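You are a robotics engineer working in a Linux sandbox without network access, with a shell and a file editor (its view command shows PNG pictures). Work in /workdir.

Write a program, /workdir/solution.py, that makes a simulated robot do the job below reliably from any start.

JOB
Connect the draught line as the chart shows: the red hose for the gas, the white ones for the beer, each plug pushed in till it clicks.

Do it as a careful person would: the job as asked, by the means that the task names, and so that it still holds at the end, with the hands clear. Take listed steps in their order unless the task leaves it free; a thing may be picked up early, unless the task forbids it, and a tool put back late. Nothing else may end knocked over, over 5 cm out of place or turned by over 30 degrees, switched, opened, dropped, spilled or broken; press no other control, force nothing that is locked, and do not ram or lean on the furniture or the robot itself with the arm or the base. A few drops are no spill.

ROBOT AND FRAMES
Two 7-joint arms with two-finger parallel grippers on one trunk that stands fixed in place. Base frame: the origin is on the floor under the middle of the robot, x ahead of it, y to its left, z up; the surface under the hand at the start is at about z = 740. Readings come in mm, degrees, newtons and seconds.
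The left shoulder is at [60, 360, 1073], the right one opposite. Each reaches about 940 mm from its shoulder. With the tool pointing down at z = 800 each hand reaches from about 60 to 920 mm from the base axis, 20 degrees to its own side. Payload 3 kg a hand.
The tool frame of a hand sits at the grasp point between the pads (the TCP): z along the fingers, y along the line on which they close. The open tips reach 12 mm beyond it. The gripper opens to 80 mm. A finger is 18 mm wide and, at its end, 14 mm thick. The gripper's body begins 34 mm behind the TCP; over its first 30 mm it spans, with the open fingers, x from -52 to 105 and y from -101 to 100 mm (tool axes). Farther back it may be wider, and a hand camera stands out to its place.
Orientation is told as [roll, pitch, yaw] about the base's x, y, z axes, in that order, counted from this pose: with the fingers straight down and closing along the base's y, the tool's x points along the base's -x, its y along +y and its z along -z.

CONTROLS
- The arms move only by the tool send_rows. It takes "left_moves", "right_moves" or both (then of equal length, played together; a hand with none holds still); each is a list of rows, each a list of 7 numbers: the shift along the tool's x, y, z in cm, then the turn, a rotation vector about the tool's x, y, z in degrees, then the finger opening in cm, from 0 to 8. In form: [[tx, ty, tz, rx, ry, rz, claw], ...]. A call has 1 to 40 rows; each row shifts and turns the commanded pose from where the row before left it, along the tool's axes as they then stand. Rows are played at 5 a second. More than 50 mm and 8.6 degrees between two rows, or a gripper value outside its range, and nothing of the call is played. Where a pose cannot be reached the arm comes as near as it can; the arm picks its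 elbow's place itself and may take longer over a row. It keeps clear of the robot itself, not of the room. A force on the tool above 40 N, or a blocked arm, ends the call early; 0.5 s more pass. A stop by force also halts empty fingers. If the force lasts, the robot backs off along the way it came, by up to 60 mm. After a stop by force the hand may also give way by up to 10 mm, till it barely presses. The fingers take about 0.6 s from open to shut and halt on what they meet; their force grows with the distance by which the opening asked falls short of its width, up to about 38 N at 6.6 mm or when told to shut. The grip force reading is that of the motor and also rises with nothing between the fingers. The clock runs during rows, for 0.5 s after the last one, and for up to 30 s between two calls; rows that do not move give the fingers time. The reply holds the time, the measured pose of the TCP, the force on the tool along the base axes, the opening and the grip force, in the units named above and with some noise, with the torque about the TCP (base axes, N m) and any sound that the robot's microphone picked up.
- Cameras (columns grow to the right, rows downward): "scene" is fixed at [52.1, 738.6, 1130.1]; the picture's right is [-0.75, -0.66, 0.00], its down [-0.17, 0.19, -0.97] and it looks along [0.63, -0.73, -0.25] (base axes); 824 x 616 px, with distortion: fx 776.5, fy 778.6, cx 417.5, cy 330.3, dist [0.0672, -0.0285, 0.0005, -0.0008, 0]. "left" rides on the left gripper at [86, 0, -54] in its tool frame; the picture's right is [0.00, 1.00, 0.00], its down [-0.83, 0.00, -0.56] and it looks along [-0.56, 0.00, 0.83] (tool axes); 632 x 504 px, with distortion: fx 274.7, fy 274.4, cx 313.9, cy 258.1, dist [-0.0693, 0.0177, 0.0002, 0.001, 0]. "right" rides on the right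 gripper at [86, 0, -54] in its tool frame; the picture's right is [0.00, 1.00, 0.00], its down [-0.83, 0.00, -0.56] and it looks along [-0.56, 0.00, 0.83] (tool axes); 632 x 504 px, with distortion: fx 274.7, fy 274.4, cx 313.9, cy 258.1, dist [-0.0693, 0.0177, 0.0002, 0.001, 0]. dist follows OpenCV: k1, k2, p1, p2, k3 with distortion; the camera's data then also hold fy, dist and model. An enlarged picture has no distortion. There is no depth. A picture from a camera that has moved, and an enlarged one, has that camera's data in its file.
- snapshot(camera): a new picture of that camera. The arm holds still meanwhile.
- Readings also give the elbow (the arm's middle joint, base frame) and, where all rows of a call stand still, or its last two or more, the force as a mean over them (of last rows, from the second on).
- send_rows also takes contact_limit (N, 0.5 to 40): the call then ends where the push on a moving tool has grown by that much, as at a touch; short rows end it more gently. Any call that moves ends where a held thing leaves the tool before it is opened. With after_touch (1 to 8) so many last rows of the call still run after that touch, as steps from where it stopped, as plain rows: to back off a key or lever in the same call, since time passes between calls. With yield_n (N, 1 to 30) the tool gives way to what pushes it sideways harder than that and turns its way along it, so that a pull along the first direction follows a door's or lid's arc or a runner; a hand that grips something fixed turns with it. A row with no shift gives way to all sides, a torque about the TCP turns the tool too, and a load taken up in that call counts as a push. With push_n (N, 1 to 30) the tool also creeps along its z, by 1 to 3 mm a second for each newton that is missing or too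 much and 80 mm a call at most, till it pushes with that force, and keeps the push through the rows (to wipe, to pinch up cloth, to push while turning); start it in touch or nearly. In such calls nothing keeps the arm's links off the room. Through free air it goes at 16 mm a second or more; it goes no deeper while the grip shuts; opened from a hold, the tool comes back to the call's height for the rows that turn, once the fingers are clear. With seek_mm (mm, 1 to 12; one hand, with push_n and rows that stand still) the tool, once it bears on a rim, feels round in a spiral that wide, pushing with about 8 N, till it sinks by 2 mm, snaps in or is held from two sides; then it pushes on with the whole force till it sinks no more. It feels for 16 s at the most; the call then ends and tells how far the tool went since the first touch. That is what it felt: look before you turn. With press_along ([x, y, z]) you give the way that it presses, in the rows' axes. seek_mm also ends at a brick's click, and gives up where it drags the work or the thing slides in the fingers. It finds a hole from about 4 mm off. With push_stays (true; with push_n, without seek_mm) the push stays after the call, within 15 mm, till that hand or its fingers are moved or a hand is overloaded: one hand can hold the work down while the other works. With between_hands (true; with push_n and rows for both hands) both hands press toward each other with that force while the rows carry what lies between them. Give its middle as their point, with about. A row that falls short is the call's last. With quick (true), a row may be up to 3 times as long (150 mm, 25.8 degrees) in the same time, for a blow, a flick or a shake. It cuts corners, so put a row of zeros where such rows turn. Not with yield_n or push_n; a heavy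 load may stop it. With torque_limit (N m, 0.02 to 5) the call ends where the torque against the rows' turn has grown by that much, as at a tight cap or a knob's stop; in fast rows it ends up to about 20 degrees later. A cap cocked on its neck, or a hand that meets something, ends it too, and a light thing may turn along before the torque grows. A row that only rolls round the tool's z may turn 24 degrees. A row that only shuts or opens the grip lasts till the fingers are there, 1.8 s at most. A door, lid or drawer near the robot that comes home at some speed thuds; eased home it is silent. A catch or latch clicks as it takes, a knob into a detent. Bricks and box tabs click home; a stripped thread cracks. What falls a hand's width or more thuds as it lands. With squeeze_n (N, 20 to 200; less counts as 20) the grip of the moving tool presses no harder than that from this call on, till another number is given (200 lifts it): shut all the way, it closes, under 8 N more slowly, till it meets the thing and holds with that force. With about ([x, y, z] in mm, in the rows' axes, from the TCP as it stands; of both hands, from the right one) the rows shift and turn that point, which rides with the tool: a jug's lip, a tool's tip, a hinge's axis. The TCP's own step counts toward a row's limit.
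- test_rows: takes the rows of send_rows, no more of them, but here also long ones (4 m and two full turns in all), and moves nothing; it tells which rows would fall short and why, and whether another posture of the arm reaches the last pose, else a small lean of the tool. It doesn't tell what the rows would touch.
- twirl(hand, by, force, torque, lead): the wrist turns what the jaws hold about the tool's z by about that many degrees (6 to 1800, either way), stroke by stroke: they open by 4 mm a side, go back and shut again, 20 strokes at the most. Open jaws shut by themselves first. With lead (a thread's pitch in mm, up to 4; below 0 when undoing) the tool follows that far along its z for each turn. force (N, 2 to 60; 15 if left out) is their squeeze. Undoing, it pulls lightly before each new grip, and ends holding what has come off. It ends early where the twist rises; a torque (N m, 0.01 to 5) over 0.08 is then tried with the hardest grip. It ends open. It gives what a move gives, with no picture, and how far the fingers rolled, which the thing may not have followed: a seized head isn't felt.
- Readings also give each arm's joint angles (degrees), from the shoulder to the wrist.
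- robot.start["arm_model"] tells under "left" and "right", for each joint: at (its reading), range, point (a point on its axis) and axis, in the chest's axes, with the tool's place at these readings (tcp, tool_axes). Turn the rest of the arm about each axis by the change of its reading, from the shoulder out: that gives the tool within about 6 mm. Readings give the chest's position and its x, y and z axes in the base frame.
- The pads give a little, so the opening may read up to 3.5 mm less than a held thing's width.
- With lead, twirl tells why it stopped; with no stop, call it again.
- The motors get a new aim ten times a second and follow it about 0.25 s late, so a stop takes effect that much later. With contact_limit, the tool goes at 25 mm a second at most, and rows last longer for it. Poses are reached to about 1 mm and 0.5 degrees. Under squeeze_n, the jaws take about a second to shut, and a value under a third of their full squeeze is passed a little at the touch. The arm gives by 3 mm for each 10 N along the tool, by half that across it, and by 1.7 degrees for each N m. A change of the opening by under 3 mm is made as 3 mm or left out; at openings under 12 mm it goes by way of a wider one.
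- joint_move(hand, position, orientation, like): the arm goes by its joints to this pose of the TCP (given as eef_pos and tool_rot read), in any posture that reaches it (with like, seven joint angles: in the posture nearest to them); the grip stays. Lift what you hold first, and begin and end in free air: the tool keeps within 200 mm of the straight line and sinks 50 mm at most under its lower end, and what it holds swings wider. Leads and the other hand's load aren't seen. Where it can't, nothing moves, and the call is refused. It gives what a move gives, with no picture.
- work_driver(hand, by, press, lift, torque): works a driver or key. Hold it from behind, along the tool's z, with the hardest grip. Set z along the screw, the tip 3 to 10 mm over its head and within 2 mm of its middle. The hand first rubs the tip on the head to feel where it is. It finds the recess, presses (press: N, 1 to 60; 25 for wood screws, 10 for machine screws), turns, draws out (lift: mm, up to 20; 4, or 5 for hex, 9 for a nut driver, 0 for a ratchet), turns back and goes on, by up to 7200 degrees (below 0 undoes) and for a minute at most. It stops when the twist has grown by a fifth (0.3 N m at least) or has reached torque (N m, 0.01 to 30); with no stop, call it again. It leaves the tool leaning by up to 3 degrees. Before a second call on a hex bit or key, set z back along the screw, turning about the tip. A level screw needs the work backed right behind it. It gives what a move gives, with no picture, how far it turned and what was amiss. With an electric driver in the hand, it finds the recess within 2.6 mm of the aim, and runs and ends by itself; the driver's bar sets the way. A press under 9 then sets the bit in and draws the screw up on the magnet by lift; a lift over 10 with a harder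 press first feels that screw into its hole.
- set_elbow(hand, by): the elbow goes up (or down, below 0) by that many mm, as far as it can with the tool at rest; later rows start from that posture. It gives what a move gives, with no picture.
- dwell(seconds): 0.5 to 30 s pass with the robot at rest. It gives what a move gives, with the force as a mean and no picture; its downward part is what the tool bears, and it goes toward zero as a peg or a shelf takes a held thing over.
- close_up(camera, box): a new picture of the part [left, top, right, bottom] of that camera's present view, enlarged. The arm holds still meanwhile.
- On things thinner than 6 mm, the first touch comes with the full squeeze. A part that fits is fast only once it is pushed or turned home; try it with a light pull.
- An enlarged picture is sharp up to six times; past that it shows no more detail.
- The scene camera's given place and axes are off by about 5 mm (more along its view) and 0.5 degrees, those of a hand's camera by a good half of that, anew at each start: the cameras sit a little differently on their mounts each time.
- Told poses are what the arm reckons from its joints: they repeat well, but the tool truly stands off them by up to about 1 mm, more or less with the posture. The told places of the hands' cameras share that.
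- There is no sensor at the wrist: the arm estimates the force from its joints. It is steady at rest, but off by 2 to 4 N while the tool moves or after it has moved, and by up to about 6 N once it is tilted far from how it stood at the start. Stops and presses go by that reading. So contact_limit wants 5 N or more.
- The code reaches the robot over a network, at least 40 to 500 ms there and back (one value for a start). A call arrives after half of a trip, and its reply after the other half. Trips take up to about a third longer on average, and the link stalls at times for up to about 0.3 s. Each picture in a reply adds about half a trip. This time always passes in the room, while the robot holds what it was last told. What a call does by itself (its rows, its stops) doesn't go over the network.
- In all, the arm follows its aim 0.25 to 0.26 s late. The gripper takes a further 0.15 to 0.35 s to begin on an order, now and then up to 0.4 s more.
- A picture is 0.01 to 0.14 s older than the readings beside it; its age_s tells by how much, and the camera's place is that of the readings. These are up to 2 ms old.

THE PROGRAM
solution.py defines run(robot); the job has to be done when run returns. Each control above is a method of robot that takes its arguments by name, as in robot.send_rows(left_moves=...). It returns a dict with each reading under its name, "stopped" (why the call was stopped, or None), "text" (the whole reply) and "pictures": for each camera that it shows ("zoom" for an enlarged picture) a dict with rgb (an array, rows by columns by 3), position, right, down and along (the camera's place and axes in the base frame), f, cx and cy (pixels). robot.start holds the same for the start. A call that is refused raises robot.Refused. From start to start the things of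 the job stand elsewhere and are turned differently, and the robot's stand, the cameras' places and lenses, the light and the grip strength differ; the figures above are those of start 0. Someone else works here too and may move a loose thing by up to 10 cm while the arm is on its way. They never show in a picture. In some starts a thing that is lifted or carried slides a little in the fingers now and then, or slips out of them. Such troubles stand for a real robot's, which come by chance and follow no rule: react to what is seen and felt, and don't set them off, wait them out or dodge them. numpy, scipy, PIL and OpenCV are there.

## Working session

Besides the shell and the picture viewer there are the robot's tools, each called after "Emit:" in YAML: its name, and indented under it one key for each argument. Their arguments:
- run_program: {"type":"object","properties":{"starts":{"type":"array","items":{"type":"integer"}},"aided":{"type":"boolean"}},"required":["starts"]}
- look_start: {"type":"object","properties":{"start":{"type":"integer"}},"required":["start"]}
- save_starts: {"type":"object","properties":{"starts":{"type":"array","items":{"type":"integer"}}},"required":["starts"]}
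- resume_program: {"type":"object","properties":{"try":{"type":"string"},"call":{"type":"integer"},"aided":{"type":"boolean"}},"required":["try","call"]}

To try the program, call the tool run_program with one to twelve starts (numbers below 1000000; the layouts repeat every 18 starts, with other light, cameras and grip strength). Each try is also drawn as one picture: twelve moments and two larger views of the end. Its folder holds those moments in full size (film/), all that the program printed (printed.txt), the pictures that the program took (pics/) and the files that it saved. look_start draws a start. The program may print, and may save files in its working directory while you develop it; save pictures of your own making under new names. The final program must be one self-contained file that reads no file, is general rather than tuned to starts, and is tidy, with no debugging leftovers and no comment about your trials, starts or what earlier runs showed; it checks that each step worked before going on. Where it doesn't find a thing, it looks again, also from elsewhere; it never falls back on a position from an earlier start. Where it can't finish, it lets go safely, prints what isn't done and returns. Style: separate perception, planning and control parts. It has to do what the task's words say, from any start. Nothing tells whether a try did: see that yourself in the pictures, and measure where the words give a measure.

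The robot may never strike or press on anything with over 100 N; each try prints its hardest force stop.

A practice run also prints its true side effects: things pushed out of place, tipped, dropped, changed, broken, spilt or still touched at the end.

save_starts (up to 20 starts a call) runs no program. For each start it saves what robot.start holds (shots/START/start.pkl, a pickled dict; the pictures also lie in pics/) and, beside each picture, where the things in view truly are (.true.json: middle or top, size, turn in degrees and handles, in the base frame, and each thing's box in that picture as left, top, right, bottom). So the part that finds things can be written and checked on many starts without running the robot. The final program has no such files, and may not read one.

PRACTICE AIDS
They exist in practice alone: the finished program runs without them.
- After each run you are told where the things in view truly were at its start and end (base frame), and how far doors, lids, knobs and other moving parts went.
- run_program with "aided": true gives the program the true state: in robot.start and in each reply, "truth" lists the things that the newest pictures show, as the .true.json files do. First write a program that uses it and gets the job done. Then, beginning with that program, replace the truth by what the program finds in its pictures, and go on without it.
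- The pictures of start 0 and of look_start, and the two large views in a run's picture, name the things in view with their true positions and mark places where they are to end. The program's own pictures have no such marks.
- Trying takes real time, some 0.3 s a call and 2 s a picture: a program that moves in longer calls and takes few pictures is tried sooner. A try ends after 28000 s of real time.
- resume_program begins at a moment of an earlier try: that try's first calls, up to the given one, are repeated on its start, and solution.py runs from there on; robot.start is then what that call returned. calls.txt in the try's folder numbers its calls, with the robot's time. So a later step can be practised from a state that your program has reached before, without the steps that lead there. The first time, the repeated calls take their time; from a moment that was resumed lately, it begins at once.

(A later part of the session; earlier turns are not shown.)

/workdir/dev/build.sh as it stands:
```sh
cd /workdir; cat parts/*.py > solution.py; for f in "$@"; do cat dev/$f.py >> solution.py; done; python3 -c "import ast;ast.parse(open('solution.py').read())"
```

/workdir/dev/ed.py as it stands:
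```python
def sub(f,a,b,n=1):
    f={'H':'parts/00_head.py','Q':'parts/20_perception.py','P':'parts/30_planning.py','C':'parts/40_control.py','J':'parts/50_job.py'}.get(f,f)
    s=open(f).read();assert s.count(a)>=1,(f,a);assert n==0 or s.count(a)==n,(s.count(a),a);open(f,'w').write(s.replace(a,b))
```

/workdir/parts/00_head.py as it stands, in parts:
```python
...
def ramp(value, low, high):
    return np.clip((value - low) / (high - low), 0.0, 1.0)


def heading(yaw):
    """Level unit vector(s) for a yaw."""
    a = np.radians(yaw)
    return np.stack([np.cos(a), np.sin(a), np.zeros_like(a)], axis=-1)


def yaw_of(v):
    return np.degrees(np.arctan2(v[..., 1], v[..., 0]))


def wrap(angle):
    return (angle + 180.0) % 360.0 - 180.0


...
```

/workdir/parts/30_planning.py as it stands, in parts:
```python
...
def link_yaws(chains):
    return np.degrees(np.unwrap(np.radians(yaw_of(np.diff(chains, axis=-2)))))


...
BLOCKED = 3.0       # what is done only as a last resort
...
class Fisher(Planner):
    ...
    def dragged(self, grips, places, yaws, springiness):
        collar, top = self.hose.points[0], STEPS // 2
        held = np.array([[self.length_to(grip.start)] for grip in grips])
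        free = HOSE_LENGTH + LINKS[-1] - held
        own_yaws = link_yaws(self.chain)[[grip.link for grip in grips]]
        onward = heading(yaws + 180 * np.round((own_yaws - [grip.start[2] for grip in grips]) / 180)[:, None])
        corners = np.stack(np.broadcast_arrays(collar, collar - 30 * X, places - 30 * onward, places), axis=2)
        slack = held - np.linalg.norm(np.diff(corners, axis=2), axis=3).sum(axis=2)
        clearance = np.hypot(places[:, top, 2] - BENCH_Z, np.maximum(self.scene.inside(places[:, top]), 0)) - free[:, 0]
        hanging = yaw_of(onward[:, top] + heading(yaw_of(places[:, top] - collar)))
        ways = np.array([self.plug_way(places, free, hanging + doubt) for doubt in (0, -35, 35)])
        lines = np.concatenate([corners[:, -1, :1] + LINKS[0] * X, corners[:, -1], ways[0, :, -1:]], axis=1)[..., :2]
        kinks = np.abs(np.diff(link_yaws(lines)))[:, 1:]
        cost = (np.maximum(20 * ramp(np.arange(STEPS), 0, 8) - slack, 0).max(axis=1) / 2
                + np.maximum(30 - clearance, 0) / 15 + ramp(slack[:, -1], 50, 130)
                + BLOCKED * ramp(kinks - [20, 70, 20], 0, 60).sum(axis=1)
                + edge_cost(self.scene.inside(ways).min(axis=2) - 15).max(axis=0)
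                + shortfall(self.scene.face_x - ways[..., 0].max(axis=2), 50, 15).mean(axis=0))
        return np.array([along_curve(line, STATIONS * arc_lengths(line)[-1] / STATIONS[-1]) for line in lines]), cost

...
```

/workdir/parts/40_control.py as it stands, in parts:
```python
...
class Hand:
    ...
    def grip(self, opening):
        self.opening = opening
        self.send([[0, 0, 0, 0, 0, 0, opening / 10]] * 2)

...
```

```bash
cd /workdir; cat parts/50_job.py; cat dev/res.py; cat dev/plan.py
```

```text
# ---------------------------------------------------------------------------------------------
# The job
# ---------------------------------------------------------------------------------------------

# Views of the sockets, as for the right hand: offset along the row, distance, yaw, tilt, roll.
SOCKET_VIEWS = ((-20, 270, 0, 25, 0), (-50, 260, -30, 22, 0), (110, 260, 0, 28, 0),
                (80, 280, 35, 22, 0), (100, 280, 0, 12, 22), (0, 280, 0, 12, -22))
ROW_LENGTH = 340.0          # roughly, from the filter to the middle of the other half of the row
SURVEY_TILT = -8.0
SURVEY_OFFSETS = (0, 70, -70, 130, -130)    # tried in turn while no move is found
MOST_MOVES = 60


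class Job:
    def __init__(self, robot):
        self.hands = {side: Hand(robot, side) for side in ("left", "right")}
        self.hand = self.hands["right"]
        self.random = np.random.default_rng(0)
        self.sockets = {}       # as each arm reckons them
        self.entered = set()    # the ports to which a plug has been brought
        self.unsure = set()     # those of them in which it may not be home
        self.presses = Counter()
        self.scene = None
        self.viewpoints = list(SURVEY_OFFSETS)
        self.failed = []        # the grips that came to nothing
        self.spent = Counter()  # the moves toward each line since the last click
        # An odd picture can also leave a fit with nothing to work on.
        self.setbacks = Trouble, robot.Refused, ValueError, IndexError

    def use(self, side):
        """Make that hand the working one; the other gets out of its way."""
        self.hands["left" if side == "right" else "right"].park()
        self.hand = self.hands[side]
        self.hand.rise()
        return self.hand

    def find_sockets(self):
        for x, y in ((450, -150), (520, -60), (420, -260), (450, -150)):
            try:
                hand = self.use("right")
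                hand.jump(np.array([x, y, BENCH_Z + 340.0]), FINGERS_DOWN, 0.0)
                rough = find_filter(hand.look())
                if rough is None:
                    raise Trouble("the filter is not in view")
                views = {side: self.view_sockets(side, rough) for side in ("right", "left")}
                self.sockets, mounts = measure_sockets(views, {s: h.mount for s, h in self.hands.items()}, rough[0])
            except self.setbacks as trouble:
                print("Looking again:", trouble)
            else:
                for side, hand in self.hands.items():
                    hand.mount = mounts[side]
                return
        raise Trouble("the sockets were not found")

    def view_sockets(self, side, rough):
        hand, views = self.use(side), []
        sign = hand.arm.sign
        for offset, distance, yaw, tilt, roll in SOCKET_VIEWS:
            target = np.array([rough[0], rough[1] + ROW_LENGTH * (side == "left") + sign * offset, BENCH_Z + 50])
            sight = hand_axes(sign * yaw, tilt, sign * roll) @ [-0.45, 0.0, 0.893]
            hand.place_camera(target - distance * sight, sign * yaw, tilt, sign * roll)
            views.append(hand.look())
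        return views

    def look_down(self, eye):
        """Put the working hand's camera at `eye`, or the other's if that is a stretch for it."""
        axes = hand_axes(0.0, SURVEY_TILT)

        def effort(side):
            strain = self.hands[side].arm.strain(eye - axes @ CAMERA_MOUNT[:3], axes, 0.0)
            return max(strain, 0.9), side != self.hand.side

        hand = self.use(min(self.hands, key=effort))
        hand.place_camera(eye, 0.0, SURVEY_TILT)
        return hand

    def survey(self, aside):
        """Look down on the bench, from so far `aside` of its middle, and trace the hoses."""
        places = np.array(list(self.sockets["right"].values()))
        face_x, middle = places[:, 0].mean(), (places[:, 1].min() + places[:, 1].max()) / 2
        hand = self.look_down(np.array([face_x - 215, middle + aside, BENCH_Z + 420]))
        sockets = self.sockets[hand.side]
        tiles = [hand.look(np.c_[grid((face_x - 340, face_x + 45), middle + np.array(ys)), np.full(4, BENCH_Z)])
                 for ys in ((-385, 12), (-12, 390))]
        bench = BenchMap(tiles, face_x, (middle - 395, middle + 395))
        area = self.scene.area if self.scene else bench.free_area()
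        seated = [seated_end(port, sockets[port]) for port in sorted(self.entered)]
        seated = [end for end in seated if bench.holds_plug(end, COLOUR_OF[end.port])]
        hoses = []
        for colour in ("red", "white"):
            ends = [end for end in seated if COLOUR_OF[end.port] == colour] + find_plugs(bench, colour, seated)
            hoses += trace_hoses(bench, colour, ends, area, self.scene.hoses if self.scene else [])
        note_crossings(bench, hoses)
        self.scene = Scene(sockets, area, hoses, tuple(end.port for end in seated), find_strays(bench, hoses, area))

    def missing(self):
        """The lines of the chart that the last look does not show as connected."""
        if self.scene is None:
            return [ports for _, *ports in CHART]
        astray = {port for hose in self.scene.hoses for port in hose.ports
                  if hose.certainty > 10 and len(hose.ports) == 2 and MATE_OF[port] not in hose.ports}
        return [ports for _, *ports in CHART if not set(ports) <= set(self.scene.taken) - astray]

    def carry_out(self, move):
        grip = move.grip
        hand = self.use(grip.side)
        try:
            (place, axes), plug = aim(hand, self.scene, move)
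            route = pick_route(hand, self.scene, move, (place, axes))
            lower(hand, place, axes)
            if grip.kind != RAKE:
                take_hold(hand, grip)
            tip = plug and (plug.tip - hand.position) @ hand.axes * [1, 0, 1]
            try:
                carry(hand, self.scene, move, route)
                if grip.kind == INSERT:
                    self.entered.add(grip.port)
                    self.unsure.add(grip.port)
                    plug_in(hand, self.sockets[grip.side][grip.port], grip, tip)
                    self.unsure.remove(grip.port)
            except Trouble:
                carry_back(hand, route)
                raise
        finally:
            let_go(hand, grip)

    def advance(self):
        """Choose the next move and carry it out."""
        arms = {side: hand.arm for side, hand in self.hands.items()}
        move = choose_move(self.scene, arms, self.failed, self.spent, self.random)
        if move is None:
            raise Trouble("no way to go on is in sight")
        self.viewpoints = list(SURVEY_OFFSETS)
        self.spent[move.line] += 1
        self.failed.append(move.grip)
        self.carry_out(move)
        self.failed.pop()
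        if move.grip.kind == INSERT:
            self.spent.clear()

    def plug_to_press(self):
        """A port whose plug may not be home and can be gripped, or None. A pop puts them all in doubt."""
        for hand in self.hands.values():
            if hand.popped:
                self.unsure |= self.entered
                self.presses.clear()
            hand.popped = False
        return next((port for port in self.scene.taken
                     if port in self.unsure and self.presses[port] < 2 and regrip_pose(self.scene, port)), None)

    def press_home(self, port):
        self.viewpoints = list(SURVEY_OFFSETS)
        self.presses[port] += 1
        place, axes = regrip_pose(self.scene, port)
        hand = self.use("left" if place[1] > 0 else "right")
        press_again(hand, place + self.sockets[hand.side][port] - self.scene.sockets[port], axes)
        self.unsure.remove(port)

    def connect(self):
        for _ in range(MOST_MOVES):
            try:
                self.survey(aside=self.viewpoints.pop(0))
                port = self.plug_to_press()
                if port:
                    self.press_home(port)
                elif self.missing():
                    self.advance()
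                else:
                    return
            except self.setbacks as trouble:
                print("Trying anew:", trouble)
            if not self.viewpoints:
                return

    def finish(self):
        for hand in self.hands.values():
            try:
                hand.park()
            except self.setbacks as trouble:
                print("A hand is not parked:", trouble)

    def report(self):
        missing = self.missing()
        for _, *ports in CHART:
            if ports in missing:
                print("Not done: {} to {}".format(*ports))
            elif self.unsure & set(ports):
                print("Connected, but a plug may not be all the way home: {} to {}".format(*ports))
        if not missing:
            print("All four lines are connected.")


def run(robot):
    job = Job(robot)
    try:
        job.find_sockets()
        job.connect()
    except Trouble as trouble:
        print("Giving up:", trouble)
    job.finish()
    job.report()

STATES = {43.0: {'area': [400.20206027631536, -379.0826667767611, 328.9173332232389], 'entered': [], 'sockets': {'right': {'CO2 OUT': [689.2020602763154, 249.98855681840897, 793.2381949769637], 'KEG GAS': [689.2020602763154, 148.91088635029647, 793.2381949769637], 'KEG BEER': [689.2020602763154, 100.86021629248384, 793.2381949769637], 'COOLER IN': [689.2020602763154, -13.18138637010138, 793.2381949769637], 'COOLER OUT': [689.2020602763154, -77.15927845415213, 793.2381949769637], 'FILTER IN': [689.2020602763154, -176.19255441870158, 793.2381949769637], 'FILTER OUT': [689.2020602763154, -224.1433826307718, 793.2381949769637], 'TAP IN': [689.2020602763154, -320.15389037193114, 793.2381949769637]}, 'left': {'CO2 OUT': [688.471917592069, 250.57518139521628, 792.7197130498049], 'KEG GAS':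 [688.471917592069, 149.49751092710378, 792.7197130498049], 'KEG BEER': [688.471917592069, 101.44684086929112, 792.7197130498049], 'COOLER IN': [688.471917592069, -12.594761793294095, 792.7197130498049], 'COOLER OUT': [688.471917592069, -76.57265387734485, 792.7197130498049], 'FILTER IN': [688.471917592069, -175.60592984189427, 792.7197130498049], 'FILTER OUT': [688.471917592069, -223.5567580539645, 792.7197130498049], 'TAP IN': [688.471917592069, -319.5672657951239, 792.7197130498049]}}, 'mount': {'right': [86.98811479735403, -1.3082520281495629, -57.42104191395345, -0.14913290503957738, -0.20396879025756462, -0.027783028533071276], 'left': [85.09196121932344, 0.5447708821518212, -55.124051398822566, -0.11786365917181053, -0.005130238343471938, 0.046214672250028795]}}, 83.9: {'area': [400.20206027631536, -379.0826667767611, 328.9173332232389], 'entered': [], 'sockets': {'right': {'CO2 OUT': [689.2020602763154, 249.98855681840897, 793.2381949769637], 'KEG GAS': [689.2020602763154, 148.91088635029647, 793.2381949769637], 'KEG BEER': [689.2020602763154, 100.86021629248384, 793.2381949769637], 'COOLER IN': [689.2020602763154, -13.18138637010138, 793.2381949769637], 'COOLER OUT': [689.2020602763154, -77.15927845415213, 793.2381949769637], 'FILTER IN': [689.2020602763154, -176.19255441870158, 793.2381949769637], 'FILTER OUT': [689.2020602763154, -224.1433826307718, 793.2381949769637], 'TAP IN': [689.2020602763154, -320.15389037193114, 793.2381949769637]}, 'left': {'CO2 OUT': [688.471917592069, 250.57518139521628, 792.7197130498049], 'KEG GAS': [688.471917592069, 149.49751092710378, 792.7197130498049], 'KEG BEER': [688.471917592069, 101.44684086929112, 792.7197130498049], 'COOLER IN': [688.471917592069, -12.594761793294095, 792.7197130498049], 'COOLER OUT': [688.471917592069,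 -76.57265387734485, 792.7197130498049], 'FILTER IN': [688.471917592069, -175.60592984189427, 792.7197130498049], 'FILTER OUT': [688.471917592069, -223.5567580539645, 792.7197130498049], 'TAP IN': [688.471917592069, -319.5672657951239, 792.7197130498049]}}, 'mount': {'right': [86.98811479735403, -1.3082520281495629, -57.42104191395345, -0.14913290503957738, -0.20396879025756462, -0.027783028533071276], 'left': [85.09196121932344, 0.5447708821518212, -55.124051398822566, -0.11786365917181053, -0.005130238343471938, 0.046214672250028795]}}, 147.7: {'area': [400.20206027631536, -379.0826667767611, 328.9173332232389], 'entered': [], 'sockets': {'right': {'CO2 OUT': [689.2020602763154, 249.98855681840897, 793.2381949769637], 'KEG GAS': [689.2020602763154, 148.91088635029647, 793.2381949769637], 'KEG BEER': [689.2020602763154, 100.86021629248384, 793.2381949769637], 'COOLER IN': [689.2020602763154, -13.18138637010138, 793.2381949769637], 'COOLER OUT': [689.2020602763154, -77.15927845415213, 793.2381949769637], 'FILTER IN': [689.2020602763154, -176.19255441870158, 793.2381949769637], 'FILTER OUT': [689.2020602763154, -224.1433826307718, 793.2381949769637], 'TAP IN': [689.2020602763154, -320.15389037193114, 793.2381949769637]}, 'left': {'CO2 OUT': [688.471917592069, 250.57518139521628, 792.7197130498049], 'KEG GAS': [688.471917592069, 149.49751092710378, 792.7197130498049], 'KEG BEER': [688.471917592069, 101.44684086929112, 792.7197130498049], 'COOLER IN': [688.471917592069, -12.594761793294095, 792.7197130498049], 'COOLER OUT': [688.471917592069, -76.57265387734485, 792.7197130498049], 'FILTER IN': [688.471917592069, -175.60592984189427, 792.7197130498049], 'FILTER OUT': [688.471917592069, -223.5567580539645, 792.7197130498049], 'TAP IN': [688.471917592069, -319.5672657951239,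 792.7197130498049]}}, 'mount': {'right': [86.98811479735403, -1.3082520281495629, -57.42104191395345, -0.14913290503957738, -0.20396879025756462, -0.027783028533071276], 'left': [85.09196121932344, 0.5447708821518212, -55.124051398822566, -0.11786365917181053, -0.005130238343471938, 0.046214672250028795]}}, 206.1: {'area': [400.20206027631536, -379.0826667767611, 328.9173332232389], 'entered': ['TAP IN'], 'sockets': {'right': {'CO2 OUT': [689.2020602763154, 249.98855681840897, 793.2381949769637], 'KEG GAS': [689.2020602763154, 148.91088635029647, 793.2381949769637], 'KEG BEER': [689.2020602763154, 100.86021629248384, 793.2381949769637], 'COOLER IN': [689.2020602763154, -13.18138637010138, 793.2381949769637], 'COOLER OUT': [689.2020602763154, -77.15927845415213, 793.2381949769637], 'FILTER IN': [689.2020602763154, -176.19255441870158, 793.2381949769637], 'FILTER OUT': [689.2020602763154, -224.1433826307718, 793.2381949769637], 'TAP IN': [689.2020602763154, -320.15389037193114, 793.2381949769637]}, 'left': {'CO2 OUT': [688.471917592069, 250.57518139521628, 792.7197130498049], 'KEG GAS': [688.471917592069, 149.49751092710378, 792.7197130498049], 'KEG BEER': [688.471917592069, 101.44684086929112, 792.7197130498049], 'COOLER IN': [688.471917592069, -12.594761793294095, 792.7197130498049], 'COOLER OUT': [688.471917592069, -76.57265387734485, 792.7197130498049], 'FILTER IN': [688.471917592069, -175.60592984189427, 792.7197130498049], 'FILTER OUT': [688.471917592069, -223.5567580539645, 792.7197130498049], 'TAP IN': [688.471917592069, -319.5672657951239, 792.7197< truncated 79982 characters > {'right': [86.98811479735403, -1.3082520281495629, -57.42104191395345, -0.14913290503957738, -0.20396879025756462, -0.027783028533071276], 'left': [85.09196121932344, 0.5447708821518212, -55.124051398822566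, -0.11786365917181053, -0.005130238343471938, 0.046214672250028795]}}, 2278.2: {'area': [400.20206027631536, -379.0826667767611, 328.9173332232389], 'entered': ['CO2 OUT', 'COOLER IN', 'COOLER OUT', 'FILTER IN', 'FILTER OUT', 'KEG GAS', 'TAP IN'], 'sockets': {'right': {'CO2 OUT': [689.2020602763154, 249.98855681840897, 793.2381949769637], 'KEG GAS': [689.2020602763154, 148.91088635029647, 793.2381949769637], 'KEG BEER': [689.2020602763154, 100.86021629248384, 793.2381949769637], 'COOLER IN': [689.2020602763154, -13.18138637010138, 793.2381949769637], 'COOLER OUT': [689.2020602763154, -77.15927845415213, 793.2381949769637], 'FILTER IN': [689.2020602763154, -176.19255441870158, 793.2381949769637], 'FILTER OUT': [689.2020602763154, -224.1433826307718, 793.2381949769637], 'TAP IN': [689.2020602763154, -320.15389037193114, 793.2381949769637]}, 'left': {'CO2 OUT': [688.471917592069, 250.57518139521628, 792.7197130498049], 'KEG GAS': [688.471917592069, 149.49751092710378, 792.7197130498049], 'KEG BEER': [688.471917592069, 101.44684086929112, 792.7197130498049], 'COOLER IN': [688.471917592069, -12.594761793294095, 792.7197130498049], 'COOLER OUT': [688.471917592069, -76.57265387734485, 792.7197130498049], 'FILTER IN': [688.471917592069, -175.60592984189427, 792.7197130498049], 'FILTER OUT': [688.471917592069, -223.5567580539645, 792.7197130498049], 'TAP IN': [688.471917592069, -319.5672657951239, 792.7197130498049]}}, 'mount': {'right': [86.98811479735403, -1.3082520281495629, -57.42104191395345, -0.14913290503957738, -0.20396879025756462, -0.027783028533071276], 'left': [85.09196121932344, 0.5447708821518212, -55.124051398822566, -0.11786365917181053, -0.005130238343471938, 0.046214672250028795]}}, 2316.3: {'area': [400.20206027631536, -379.0826667767611, 328.9173332232389], 'entered':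 ['CO2 OUT', 'COOLER IN', 'COOLER OUT', 'FILTER IN', 'FILTER OUT', 'KEG GAS', 'TAP IN'], 'sockets': {'right': {'CO2 OUT': [689.2020602763154, 249.98855681840897, 793.2381949769637], 'KEG GAS': [689.2020602763154, 148.91088635029647, 793.2381949769637], 'KEG BEER': [689.2020602763154, 100.86021629248384, 793.2381949769637], 'COOLER IN': [689.2020602763154, -13.18138637010138, 793.2381949769637], 'COOLER OUT': [689.2020602763154, -77.15927845415213, 793.2381949769637], 'FILTER IN': [689.2020602763154, -176.19255441870158, 793.2381949769637], 'FILTER OUT': [689.2020602763154, -224.1433826307718, 793.2381949769637], 'TAP IN': [689.2020602763154, -320.15389037193114, 793.2381949769637]}, 'left': {'CO2 OUT': [688.471917592069, 250.57518139521628, 792.7197130498049], 'KEG GAS': [688.471917592069, 149.49751092710378, 792.7197130498049], 'KEG BEER': [688.471917592069, 101.44684086929112, 792.7197130498049], 'COOLER IN': [688.471917592069, -12.594761793294095, 792.7197130498049], 'COOLER OUT': [688.471917592069, -76.57265387734485, 792.7197130498049], 'FILTER IN': [688.471917592069, -175.60592984189427, 792.7197130498049], 'FILTER OUT': [688.471917592069, -223.5567580539645, 792.7197130498049], 'TAP IN': [688.471917592069, -319.5672657951239, 792.7197130498049]}}, 'mount': {'right': [86.98811479735403, -1.3082520281495629, -57.42104191395345, -0.14913290503957738, -0.20396879025756462, -0.027783028533071276], 'left': [85.09196121932344, 0.5447708821518212, -55.124051398822566, -0.11786365917181053, -0.005130238343471938, 0.046214672250028795]}}, 2339.7: {'area': [400.20206027631536, -379.0826667767611, 328.9173332232389], 'entered': ['CO2 OUT', 'COOLER IN', 'COOLER OUT', 'FILTER IN', 'FILTER OUT', 'KEG GAS', 'TAP IN'], 'sockets': {'right': {'CO2 OUT': [689.2020602763154, 249.98855681840897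, 793.2381949769637], 'KEG GAS': [689.2020602763154, 148.91088635029647, 793.2381949769637], 'KEG BEER': [689.2020602763154, 100.86021629248384, 793.2381949769637], 'COOLER IN': [689.2020602763154, -13.18138637010138, 793.2381949769637], 'COOLER OUT': [689.2020602763154, -77.15927845415213, 793.2381949769637], 'FILTER IN': [689.2020602763154, -176.19255441870158, 793.2381949769637], 'FILTER OUT': [689.2020602763154, -224.1433826307718, 793.2381949769637], 'TAP IN': [689.2020602763154, -320.15389037193114, 793.2381949769637]}, 'left': {'CO2 OUT': [688.471917592069, 250.57518139521628, 792.7197130498049], 'KEG GAS': [688.471917592069, 149.49751092710378, 792.7197130498049], 'KEG BEER': [688.471917592069, 101.44684086929112, 792.7197130498049], 'COOLER IN': [688.471917592069, -12.594761793294095, 792.7197130498049], 'COOLER OUT': [688.471917592069, -76.57265387734485, 792.7197130498049], 'FILTER IN': [688.471917592069, -175.60592984189427, 792.7197130498049], 'FILTER OUT': [688.471917592069, -223.5567580539645, 792.7197130498049], 'TAP IN': [688.471917592069, -319.5672657951239, 792.7197130498049]}}, 'mount': {'right': [86.98811479735403, -1.3082520281495629, -57.42104191395345, -0.14913290503957738, -0.20396879025756462, -0.027783028533071276], 'left': [85.09196121932344, 0.5447708821518212, -55.124051398822566, -0.11786365917181053, -0.005130238343471938, 0.046214672250028795]}}, 2366.8: {'area': [400.20206027631536, -379.0826667767611, 328.9173332232389], 'entered': ['CO2 OUT', 'COOLER IN', 'COOLER OUT', 'FILTER IN', 'FILTER OUT', 'KEG GAS', 'TAP IN'], 'sockets': {'right': {'CO2 OUT': [689.2020602763154, 249.98855681840897, 793.2381949769637], 'KEG GAS': [689.2020602763154, 148.91088635029647, 793.2381949769637], 'KEG BEER': [689.2020602763154, 100.86021629248384, 793.2381949769637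], 'COOLER IN': [689.2020602763154, -13.18138637010138, 793.2381949769637], 'COOLER OUT': [689.2020602763154, -77.15927845415213, 793.2381949769637], 'FILTER IN': [689.2020602763154, -176.19255441870158, 793.2381949769637], 'FILTER OUT': [689.2020602763154, -224.1433826307718, 793.2381949769637], 'TAP IN': [689.2020602763154, -320.15389037193114, 793.2381949769637]}, 'left': {'CO2 OUT': [688.471917592069, 250.57518139521628, 792.7197130498049], 'KEG GAS': [688.471917592069, 149.49751092710378, 792.7197130498049], 'KEG BEER': [688.471917592069, 101.44684086929112, 792.7197130498049], 'COOLER IN': [688.471917592069, -12.594761793294095, 792.7197130498049], 'COOLER OUT': [688.471917592069, -76.57265387734485, 792.7197130498049], 'FILTER IN': [688.471917592069, -175.60592984189427, 792.7197130498049], 'FILTER OUT': [688.471917592069, -223.5567580539645, 792.7197130498049], 'TAP IN': [688.471917592069, -319.5672657951239, 792.7197130498049]}}, 'mount': {'right': [86.98811479735403, -1.3082520281495629, -57.42104191395345, -0.14913290503957738, -0.20396879025756462, -0.027783028533071276], 'left': [85.09196121932344, 0.5447708821518212, -55.124051398822566, -0.11786365917181053, -0.005130238343471938, 0.046214672250028795]}}, 2406.0: {'area': [400.20206027631536, -379.0826667767611, 328.9173332232389], 'entered': ['CO2 OUT', 'COOLER IN', 'COOLER OUT', 'FILTER IN', 'FILTER OUT', 'KEG GAS', 'TAP IN'], 'sockets': {'right': {'CO2 OUT': [689.2020602763154, 249.98855681840897, 793.2381949769637], 'KEG GAS': [689.2020602763154, 148.91088635029647, 793.2381949769637], 'KEG BEER': [689.2020602763154, 100.86021629248384, 793.2381949769637], 'COOLER IN': [689.2020602763154, -13.18138637010138, 793.2381949769637], 'COOLER OUT': [689.2020602763154, -77.15927845415213, 793.2381949769637], 'FILTER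 IN': [689.2020602763154, -176.19255441870158, 793.2381949769637], 'FILTER OUT': [689.2020602763154, -224.1433826307718, 793.2381949769637], 'TAP IN': [689.2020602763154, -320.15389037193114, 793.2381949769637]}, 'left': {'CO2 OUT': [688.471917592069, 250.57518139521628, 792.7197130498049], 'KEG GAS': [688.471917592069, 149.49751092710378, 792.7197130498049], 'KEG BEER': [688.471917592069, 101.44684086929112, 792.7197130498049], 'COOLER IN': [688.471917592069, -12.594761793294095, 792.7197130498049], 'COOLER OUT': [688.471917592069, -76.57265387734485, 792.7197130498049], 'FILTER IN': [688.471917592069, -175.60592984189427, 792.7197130498049], 'FILTER OUT': [688.471917592069, -223.5567580539645, 792.7197130498049], 'TAP IN': [688.471917592069, -319.5672657951239, 792.7197130498049]}}, 'mount': {'right': [86.98811479735403, -1.3082520281495629, -57.42104191395345, -0.14913290503957738, -0.20396879025756462, -0.027783028533071276], 'left': [85.09196121932344, 0.5447708821518212, -55.124051398822566, -0.11786365917181053, -0.005130238343471938, 0.046214672250028795]}}, 2433.6: {'area': [400.20206027631536, -379.0826667767611, 328.9173332232389], 'entered': ['CO2 OUT', 'COOLER IN', 'COOLER OUT', 'FILTER IN', 'FILTER OUT', 'KEG GAS', 'TAP IN'], 'sockets': {'right': {'CO2 OUT': [689.2020602763154, 249.98855681840897, 793.2381949769637], 'KEG GAS': [689.2020602763154, 148.91088635029647, 793.2381949769637], 'KEG BEER': [689.2020602763154, 100.86021629248384, 793.2381949769637], 'COOLER IN': [689.2020602763154, -13.18138637010138, 793.2381949769637], 'COOLER OUT': [689.2020602763154, -77.15927845415213, 793.2381949769637], 'FILTER IN': [689.2020602763154, -176.19255441870158, 793.2381949769637], 'FILTER OUT': [689.2020602763154, -224.1433826307718, 793.2381949769637], 'TAP IN':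 [689.2020602763154, -320.15389037193114, 793.2381949769637]}, 'left': {'CO2 OUT': [688.471917592069, 250.57518139521628, 792.7197130498049], 'KEG GAS': [688.471917592069, 149.49751092710378, 792.7197130498049], 'KEG BEER': [688.471917592069, 101.44684086929112, 792.7197130498049], 'COOLER IN': [688.471917592069, -12.594761793294095, 792.7197130498049], 'COOLER OUT': [688.471917592069, -76.57265387734485, 792.7197130498049], 'FILTER IN': [688.471917592069, -175.60592984189427, 792.7197130498049], 'FILTER OUT': [688.471917592069, -223.5567580539645, 792.7197130498049], 'TAP IN': [688.471917592069, -319.5672657951239, 792.7197130498049]}}, 'mount': {'right': [86.98811479735403, -1.3082520281495629, -57.42104191395345, -0.14913290503957738, -0.20396879025756462, -0.027783028533071276], 'left': [85.09196121932344, 0.5447708821518212, -55.124051398822566, -0.11786365917181053, -0.005130238343471938, 0.046214672250028795]}}, 2440.4: {'area': [400.20206027631536, -379.0826667767611, 328.9173332232389], 'entered': ['CO2 OUT', 'COOLER IN', 'COOLER OUT', 'FILTER IN', 'FILTER OUT', 'KEG GAS', 'TAP IN'], 'sockets': {'right': {'CO2 OUT': [689.2020602763154, 249.98855681840897, 793.2381949769637], 'KEG GAS': [689.2020602763154, 148.91088635029647, 793.2381949769637], 'KEG BEER': [689.2020602763154, 100.86021629248384, 793.2381949769637], 'COOLER IN': [689.2020602763154, -13.18138637010138, 793.2381949769637], 'COOLER OUT': [689.2020602763154, -77.15927845415213, 793.2381949769637], 'FILTER IN': [689.2020602763154, -176.19255441870158, 793.2381949769637], 'FILTER OUT': [689.2020602763154, -224.1433826307718, 793.2381949769637], 'TAP IN': [689.2020602763154, -320.15389037193114, 793.2381949769637]}, 'left': {'CO2 OUT': [688.471917592069, 250.57518139521628, 792.7197130498049], 'KEG GAS':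 [688.471917592069, 149.49751092710378, 792.7197130498049], 'KEG BEER': [688.471917592069, 101.44684086929112, 792.7197130498049], 'COOLER IN': [688.471917592069, -12.594761793294095, 792.7197130498049], 'COOLER OUT': [688.471917592069, -76.57265387734485, 792.7197130498049], 'FILTER IN': [688.471917592069, -175.60592984189427, 792.7197130498049], 'FILTER OUT': [688.471917592069, -223.5567580539645, 792.7197130498049], 'TAP IN': [688.471917592069, -319.5672657951239, 792.7197130498049]}}, 'mount': {'right': [86.98811479735403, -1.3082520281495629, -57.42104191395345, -0.14913290503957738, -0.20396879025756462, -0.027783028533071276], 'left': [85.09196121932344, 0.5447708821518212, -55.124051398822566, -0.11786365917181053, -0.005130238343471938, 0.046214672250028795]}}}
_init = Job.__init__
def init(self, robot):
    st = dict(robot.start); st['pictures'] = {s: robot.snapshot(camera=s)['pictures'][s] for s in ('left', 'right')}
    robot.start = st
    _init(self, robot); self.state = STATES[min(STATES, key=lambda t: abs(t - st['t']))]
    self.entered = set(self.state['entered'])
Job.__init__ = init
def fs(self):
    self.sockets = {s: {p: np.array(v) for p, v in d.items()} for s, d in self.state['sockets'].items()}
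    for s, h in self.hands.items(): h.mount = np.array(self.state['mount'][s])
    self.scene = Scene(self.sockets['right'], tuple(self.state['area']), [], (), np.zeros((0, 3)))
Job.find_sockets = fs
# re-perceive and re-plan recorded scenes:  plan.py run:k run:k ...
__name__='x';exec(open('/workdir/dev/show.py').read())
def perceive(o,prev=None):
    b=bench_of(o);s=o['scene'];seated=[seated_end(p,s.sockets[p]) for p in s.taken];H=[]
    for colour in("red","white"):
        ends=[e for e in seated if COLOUR_OF[e.port]==colour]+find_plugs(b,colour,seated)
        H+=trace_hoses(b,colour,ends,s.area,prev.hoses if prev else [])
    note_crossings(b,H);return b,Scene(s.sockets,s.area,H,s.taken,find_strays(b,H,s.area))
def replan(a,seed=0):
    run,k=a.split(':');k=int(k);st,O=load('runs/'+run);arms={s:Arm(st,s) for s in('left','right')}
    b,sc=perceive(O[k],O[k-1]['scene'] if k else None);t=time.time()
    m=choose_move(sc,arms,[],Counter(),np.random.default_rng(seed))
    print(a,'beneath',[[sc.hoses.index(u) for u in h.beneath.elements()] for h in sc.hoses],'strays',len(sc.strays),m and (m.grip.kind,sc.hoses.index(m.hose),m.grip.tilt,m.grip.opening,round(m.cost,1)),'%.0fs'%(time.time()-t))
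    im=draw(b,sc.hoses,[e for h in sc.hoses for e in h.ends if e],sc.area)
    for u in b.pixel(sc.strays).astype(int).tolist() if len(sc.strays) else (): cv2.circle(im,u,2,(0,128,255),-1)
    if m: im[:60]=0;draw_move(b,im,m);im[40:70]=im[5:35]
    cv2.putText(im,a,(560,62),0,.6,(0,255,255),2);return im[40:]
if sys.argv[0].endswith('plan.py'):
    ims=[replan(a) for a in sys.argv[1:]];n=len(ims);mont(ims,'view/m.png',2 if n<=4 else 3,scale=1 if n<=4 else .7)
def breakdown(P,m):
    g=m.grip;G=[g];pl,ax,yw=path_poses([g],m.controls[None])
    ch,c=P.hoisted(G,m.controls[None,3],1.0) if g.kind==HOIST else P.dragged(G,pl,yw,1.0)
    d=dict(grip=g.cost,hand=P.hand_cost(G,pl,ax,yw)[0],hose=c[0],peril=P.peril(ch)[0],outlook=np.ravel(P.outlook(G,ch))[0])
    if g.kind!=INSERT and type(P) is Planner: d['sequel']=P.sequel_cost(m)
    return '%s %s L%s %.1f: '%(g.kind,g.port or '',g.link,m.cost)+' '.join('%s %.1f'%kv for kv in d.items())
def explain(a):
    run,k=a.split(':');k=int(k);st,O=load('runs/'+run);arms={s:Arm(st,s) for s in('left','right')}
    b,sc=perceive(O[k],O[k-1]['scene'] if k else None);print(a)
    for h,line,delay in open_tasks(sc):
        f=[float('%.1f'%fencing(sc,line,chain_of(o))) for o in sc.hoses if o is not h and not o.ports]
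        print(' hose',sc.hoses.index(h),line,delay,'fence',f)
        if sum(f)+delay>16: continue
        P=Planner(sc,h,line,arms,[],np.random.default_rng(0))
        for m in P.insertions()+P.shifts()[::3]: print('    ',breakdown(P,m))
```

```bash
cd /workdir; export OMP_NUM_THREADS=1; cat > /tmp/e1.py <<'EOF'
exec(open('/workdir/dev/ed.py').read())
sub('P','''        own_yaws = link_yaws(self.chain)[[grip.link for grip in grips]]
        onward = heading(yaws + 180 * np.round((own_yaws - [grip.start[2] for grip in grips]) / 180)[:, None])
''','''        own_yaws = link_yaws(self.chain)
        yaws = yaws + [[180 * round((own_yaws[grip.link] - grip.start[2]) / 180)] for grip in grips]
        onward, chord_yaws = heading(yaws), yaw_of(places - collar)
        winding = np.abs(yaws - own_yaws[0] - wrap(chord_yaws - own_yaws[0]))
''')
sub('P','''        hanging = yaw_of(onward[:, top] + heading(yaw_of(places[:, top] - collar)))
''','''        hanging = yaw_of(onward[:, top] + heading(chord_yaws[:, top]))
''')
sub('P','''                + BLOCKED * ramp(kinks - [20, 70, 20], 0, 60).sum(axis=1)
''','''                + BLOCKED * ramp(kinks - [20, 70, 20], 0, 60).sum(axis=1)
                + 2 * BLOCKED * ramp(winding.max(axis=1), 90, 180)
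                + BLOCKED * ramp(self.to_fixed(ways).min(axis=2), 40, 10).mean(axis=0)
''')
EOF
python /tmp/e1.py; sh dev/build.sh wrap res; cat dev/fm.py; cat dev/filmit.py; cat dev/wrap.py | head -80; cat dev/show3.py
```

```text
import sys,glob,cv2
sys.path.insert(0,'dev');from mont import mont
F=sorted(glob.glob('runs/%s/f[0-9]*.png'%sys.argv[1]));a,b=(int(sys.argv[2]),int(sys.argv[3])) if len(sys.argv)>2 else (0,12)
print(len(F));mont([cv2.imread(f) for f in F[a:b]],'view/m.png',4,scale=.7)

FILM = []
def shot(hand):
    FILM.append(hand.robot.snapshot(camera='scene')['pictures']['scene']['rgb'][200:, 250:, ::-1].copy())
    cv2.imwrite('f%02d.png' % len(FILM), FILM[-1])
def carry(hand, scene, move, route):
    shot(hand)
    for k in range(0, len(route), 2):
        if not hand.move(*route[k:k + 2], step=15, turn=6, contact_limit=14): raise Trouble('caught')
        shot(hand)
def let_go(hand, grip):
    if hand.opening == 0:
        if hand.width > 2:
            hand.shift(min(floor_height(grip.tilt) + 4 - hand.aim[0][2], 0.0) * Z, step=10, contact_limit=8); shot(hand)
        hand.grip(grip.opening); shot(hand)
        hand.shift(35 * Z, step=20); shot(hand)
    withdraw(hand); shot(hand)
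MOST_MOVES = 1


# ===== dev wrapper =====
import pickle, time, traceback, builtins
np.set_printoptions(precision=1, suppress=True, linewidth=200)
LOG = open('log.txt', 'w'); REC = []
def log(*a): LOG.write(' '.join(map(str, a)) + '\n'); LOG.flush()
def print(*a): log('PRINT', *a, *([traceback.format_exc()] if any(isinstance(x, Exception) and not isinstance(x, Trouble) for x in a) else [])); builtins.print(*a) if not str(a[0]).startswith('Trying') else None
_note = Hand.note
def note(self, r):
    _note(self, r)
    extra = [l for l in r['text'].split('\n') if not l.startswith(('t:', 'left_', 'right_', 'chest', 'left joints', 'right joints'))]
    log('  ', r.get('t'), self.side[0], self.position, r[self.side + '_tool_rot'], 'F', r[self.side + '_force'], 'w', self.width, 'J', [int(a) for a in r[self.side + '_joint angles']], *extra)
Hand.note = note
_BM = BenchMap.__init__
def bm(self, tiles, *a):
    _BM(self, tiles, *a); REC.append(('bench', [(t.picture, t.tool_position, t.tool_axes) for t in tiles], a))
BenchMap.__init__ = bm
_survey = Job.survey
def survey(self, **k):
    _survey(self, **k); s = self.scene
    REC.append(('scene', dict(sockets=s.sockets, area=s.area, taken=s.taken, mount=self.hand.mount, plugged=list(self.entered), strays=s.strays, beneath=[[s.hoses.index(u) for u in h.beneath.elements()] for h in s.hoses], hoses=[(h.colour, [e and vars(e) for e in h.ends], h.points, h.certainty) for h in s.hoses])))
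    log('SCENE', s.taken, [(h.colour[0], h.ports, int(arc_lengths(h.points)[-1]), int(h.certainty), h.ends[1] is not None, [s.hoses.index(u) for u in h.beneath.elements()]) for h in s.hoses], 'strays', len(s.strays))
Job.survey = survey
_co = Job.carry_out
def co(self, m):
    g = m.grip; rec = dict(hose=[h is m.hose for h in self.scene.hoses].index(True), grip=vars(g), controls=m.controls, cost=m.cost, outcome=m.outcome, ok=False)
    REC.append(('move', rec)); log('MOVE', g.kind, m.hose.colour, g.side, g.port, 'link', g.link, g.start, 'cost %.2f %.2f' % (m.cost, g.cost), m.controls[3])
    _co(self, m); rec['ok'] = True
Job.carry_out = co
_fp = fit_plug
def fit_plug(views, colour, guess, search):
    p, q = _fp(views, colour, guess, search); REC.append(('fit', [(v.picture, v.tool_position, v.tool_axes) for v in views], colour, vars(guess), vars(p), q)); log('   FIT', p.centre, round(p.yaw, 1), 'pitch %.1f' % p.pitch, 'from', guess.centre, round(guess.yaw, 1), 'q %.2f' % q); return p, q
_fs = find_stretch
def find_stretch(view, colour, place, yaw, *a):
    r = _fs(view, colour, place, yaw, *a); log('   STRETCH', place, r); REC.append(('stretch', (view.picture, view.tool_position, view.tool_axes), colour, place, yaw)); return r
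_ir = Hand.in_reach
def ir(self, *p):
    r = _ir(self, *p); log('   TEST', len(p), r); return r
Hand.in_reach = ir
MOST_MOVES = 40
_ph = Job.press_home
def ph(self, port):
    log('PRESS', port); REC.append(('press', port)); _ph(self, port)
Job.press_home = ph
_run = run
def run(robot):
    t0 = time.process_time()
    try: _run(robot)
    except Exception: log(traceback.format_exc()); builtins.print(traceback.format_exc()[-600:])
    pickle.dump(dict(start={k: v for k, v in robot.start.items() if k != 'pictures'}, rec=REC), open('rec.pkl', 'wb'))
    builtins.print(''.join(dict(insert='I',pull='p',hoist='h',rake='r')[r[1]['grip']['kind']] + ('' if r[1]['ok'] else '!') for r in REC if r[0] == 'move'), 'presses', sum(r[0] == 'press' for r in REC), 'cpu', int(time.process_time() - t0))
# montage over runs: show3.py run:k ...
__name__='x';exec(open('/workdir/dev/show.py').read())
ims=[]
for a in sys.argv[1:]:
  run,ks=a.split(':');st,O=load('runs/'+run)
  for k in range(int(ks.split('-')[0]),min(int(ks.split('-')[-1])+1,len(O))):
    o=O[k];b=bench_of(o);s=o['scene'];im=draw(b,s.hoses,[e for h in s.hoses for e in h.ends if e],s.area).copy()
    for u in b.pixel(s.strays).astype(int).tolist() if len(s.strays) else (): cv2.circle(im,u,2,(0,128,255),-1)
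    if o['move']: im[:60]=0;draw_move(b,im,o['move']);im[60:90]=im[5:35]
    cv2.putText(im,'%s:%d %s %s'%(run[9:],k,'' if o.get('ok',True) else 'FAIL',''.join('%d<%d '%(i,s.hoses.index(u)) for i,h in enumerate(s.hoses) for u in h.beneath)),(400,84),0,.7,(0,255,255),2)
    ims.append(im[60:425,30:])
n=len(ims);mont(ims,'view/m.png',2 if n<=4 else 3,scale=1 if n<=4 else .66)
```

Emit:
resume_program:
  try: "048_start166"
  call: 729

```text
start 166: the program ran to its end; ended at 2361 s after 165 calls; force stops 0; side effects: none; picture: runs/056_start166/film.png
truly, at the start (base frame, mm): red hose middle [580.0, 205.0, 744.0]; hose plug middle [598.0, 72.0, 748.0], turned 23.0 degrees; hose plug middle [651.0, 91.0, 748.0], turned 23.0 degrees; white hose middle [484.0, 150.0, 744.0]; hose plug middle [457.0, 18.0, 748.0], turned 4.0 degrees; hose plug middle [513.0, 18.0, 748.0], turned 4.0 degrees; white hose middle [655.0, -266.0, 744.0]; hose plug middle [603.0, -156.0, 748.0], turned 36.0 degrees; hose plug middle [652.0, -128.0, 748.0], turned 38.0 degrees; white hose middle [506.0, -193.0, 744.0]; hose plug middle [447.0, -72.0, 748.0], turned 18.0 degrees; hose plug middle [501.0, -59.0, 748.0], turned 18.0 degrees; notched divider middle [515.0, 345.0, 780.0], turned 0.0 degrees; stubby bottle middle [647.0, 357.0, 824.0], turned -15.0 degrees; stubby bottle middle [647.0, 443.0, 824.0], turned -40.0 degrees; stubby bottle middle [733.0, 357.0, 824.0], turned -65.0 degrees
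truly, at the end (base frame, mm): red hose middle [551.0, 200.0, 770.0]; hose plug middle [679.0, 149.0, 792.0], turned -93.0 degrees; hose plug middle [679.0, 250.0, 792.0], turned -89.0 degrees; white hose middle [578.0, -43.0, 796.0]; hose plug middle [679.0, 101.0, 792.0], turned 90.0 degrees; hose plug middle [679.0, -176.0, 792.0], turned -90.0 degrees; white hose middle [566.0, -188.0, 768.0]; hose plug middle [679.0, -77.0, 792.0], turned -57.0 degrees; hose plug middle [679.0, -320.0, 792.0], turned -73.0 degrees; white hose middle [560.0, -119.0, 768.0]; hose plug middle [679.0, -13.0, 792.0], turned -60.0 degrees; hose plug middle [679.0, -224.0, 792.0], turned 18.0 degrees; thumb nut middle [462.0, 485.0, 747.0], turned -90.0 degrees; thumb nut middle [462.0, 430.0, 747.0], turned -90.0 degrees; notched divider middle [515.0, 345.0, 780.0], turned 0.0 degrees; locking peg middle [517.0, 446.0, 749.0], turned -90.0 degrees
All four lines are connected.
pp!p!p!p!p!p!ppppI presses 0 cpu 51
```

```bash
cd /workdir; export OMP_NUM_THREADS=1; grep -E "MOVE|PRINT|STRETCH" runs/056_start166/log.txt | cut -c1-170; python dev/show3.py 056_start166:0-11
```

```text
MOVE pull white right None link 13 [ 511.1 -364.9   99.8] cost 7.97 0.00 [ 462.8 -198.4  -48.8]
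   STRETCH [ 511.1 -364.9  743. ] (np.float64(0.0), np.float32(0.99881494))
MOVE pull white left None link 21 [355.2 -62.9 -90. ] cost 6.98 5.50 [ 510.4   52.1 -102. ]
PRINT Trying anew: the plug is not where it was
MOVE pull white right None link 21 [355.2 -64.8  90. ] cost 8.42 5.90 [448.1 149.8  75.6]
PRINT Trying anew: the plug is not where it was
MOVE pull white right None link 21 [356.2 -60.9  90.5] cost 11.11 7.55 [423.4 135.4  92. ]
PRINT Trying anew: the plug is not where it was
MOVE pull white left None link 21 [356.2 -60.9 -89.5] cost 14.03 9.55 [ 511.8   69.1 -111.8]
PRINT Trying anew: the plug is not where it was
MOVE pull white right None link 21 [356.2 -74.8  90. ] cost 11.05 5.57 [489.8  80.8  95.5]
PRINT Trying anew: the plug is not where it was
MOVE pull white right None link 20 [353.8 -98.4  77.5] cost 12.41 5.93 [505.2  29.8  69.4]
   STRETCH [353.8 -98.4 747.6] (np.float64(-1.0), np.float32(0.049091335))
PRINT Trying anew: the hose is not where it was
MOVE pull white left None link 12 [ 416.3 -182.3   10.5] cost 15.47 0.32 [ 451.9 -176.6  -63.3]
   STRETCH [ 416.3 -182.3  743. ] (np.float64(3.0), np.float32(0.99867713))
MOVE pull white right None link 12 [ 415.5 -173.4  187.9] cost 12.29 0.02 [ 460.9 -174.9   90.6]
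   STRETCH [ 415.5 -173.4  743. ] (np.float64(-2.0), np.float32(0.9946681))
MOVE pull white right None link 13 [ 414.2 -121.6  -17.5] cost 14.11 0.00 [ 455.9 -168.2  -83.5]
   STRETCH [ 414.2 -121.6  743. ] (np.float64(4.0), np.float32(0.9976986))
MOVE pull white left None link 13 [ 414.9 -120.3  -14.9] cost 13.78 0.00 [ 464.5 -175.6  -92.3]
   STRETCH [ 414.9 -120.3  743. ] (np.float64(5.0), np.float32(0.9989985))
MOVE insert white right KEG BEER link 21 [465.9   9.7  77. ] cost 6.86 0.00 [611.5 101.4   0. ]
PRINT All four lines are connected.
```

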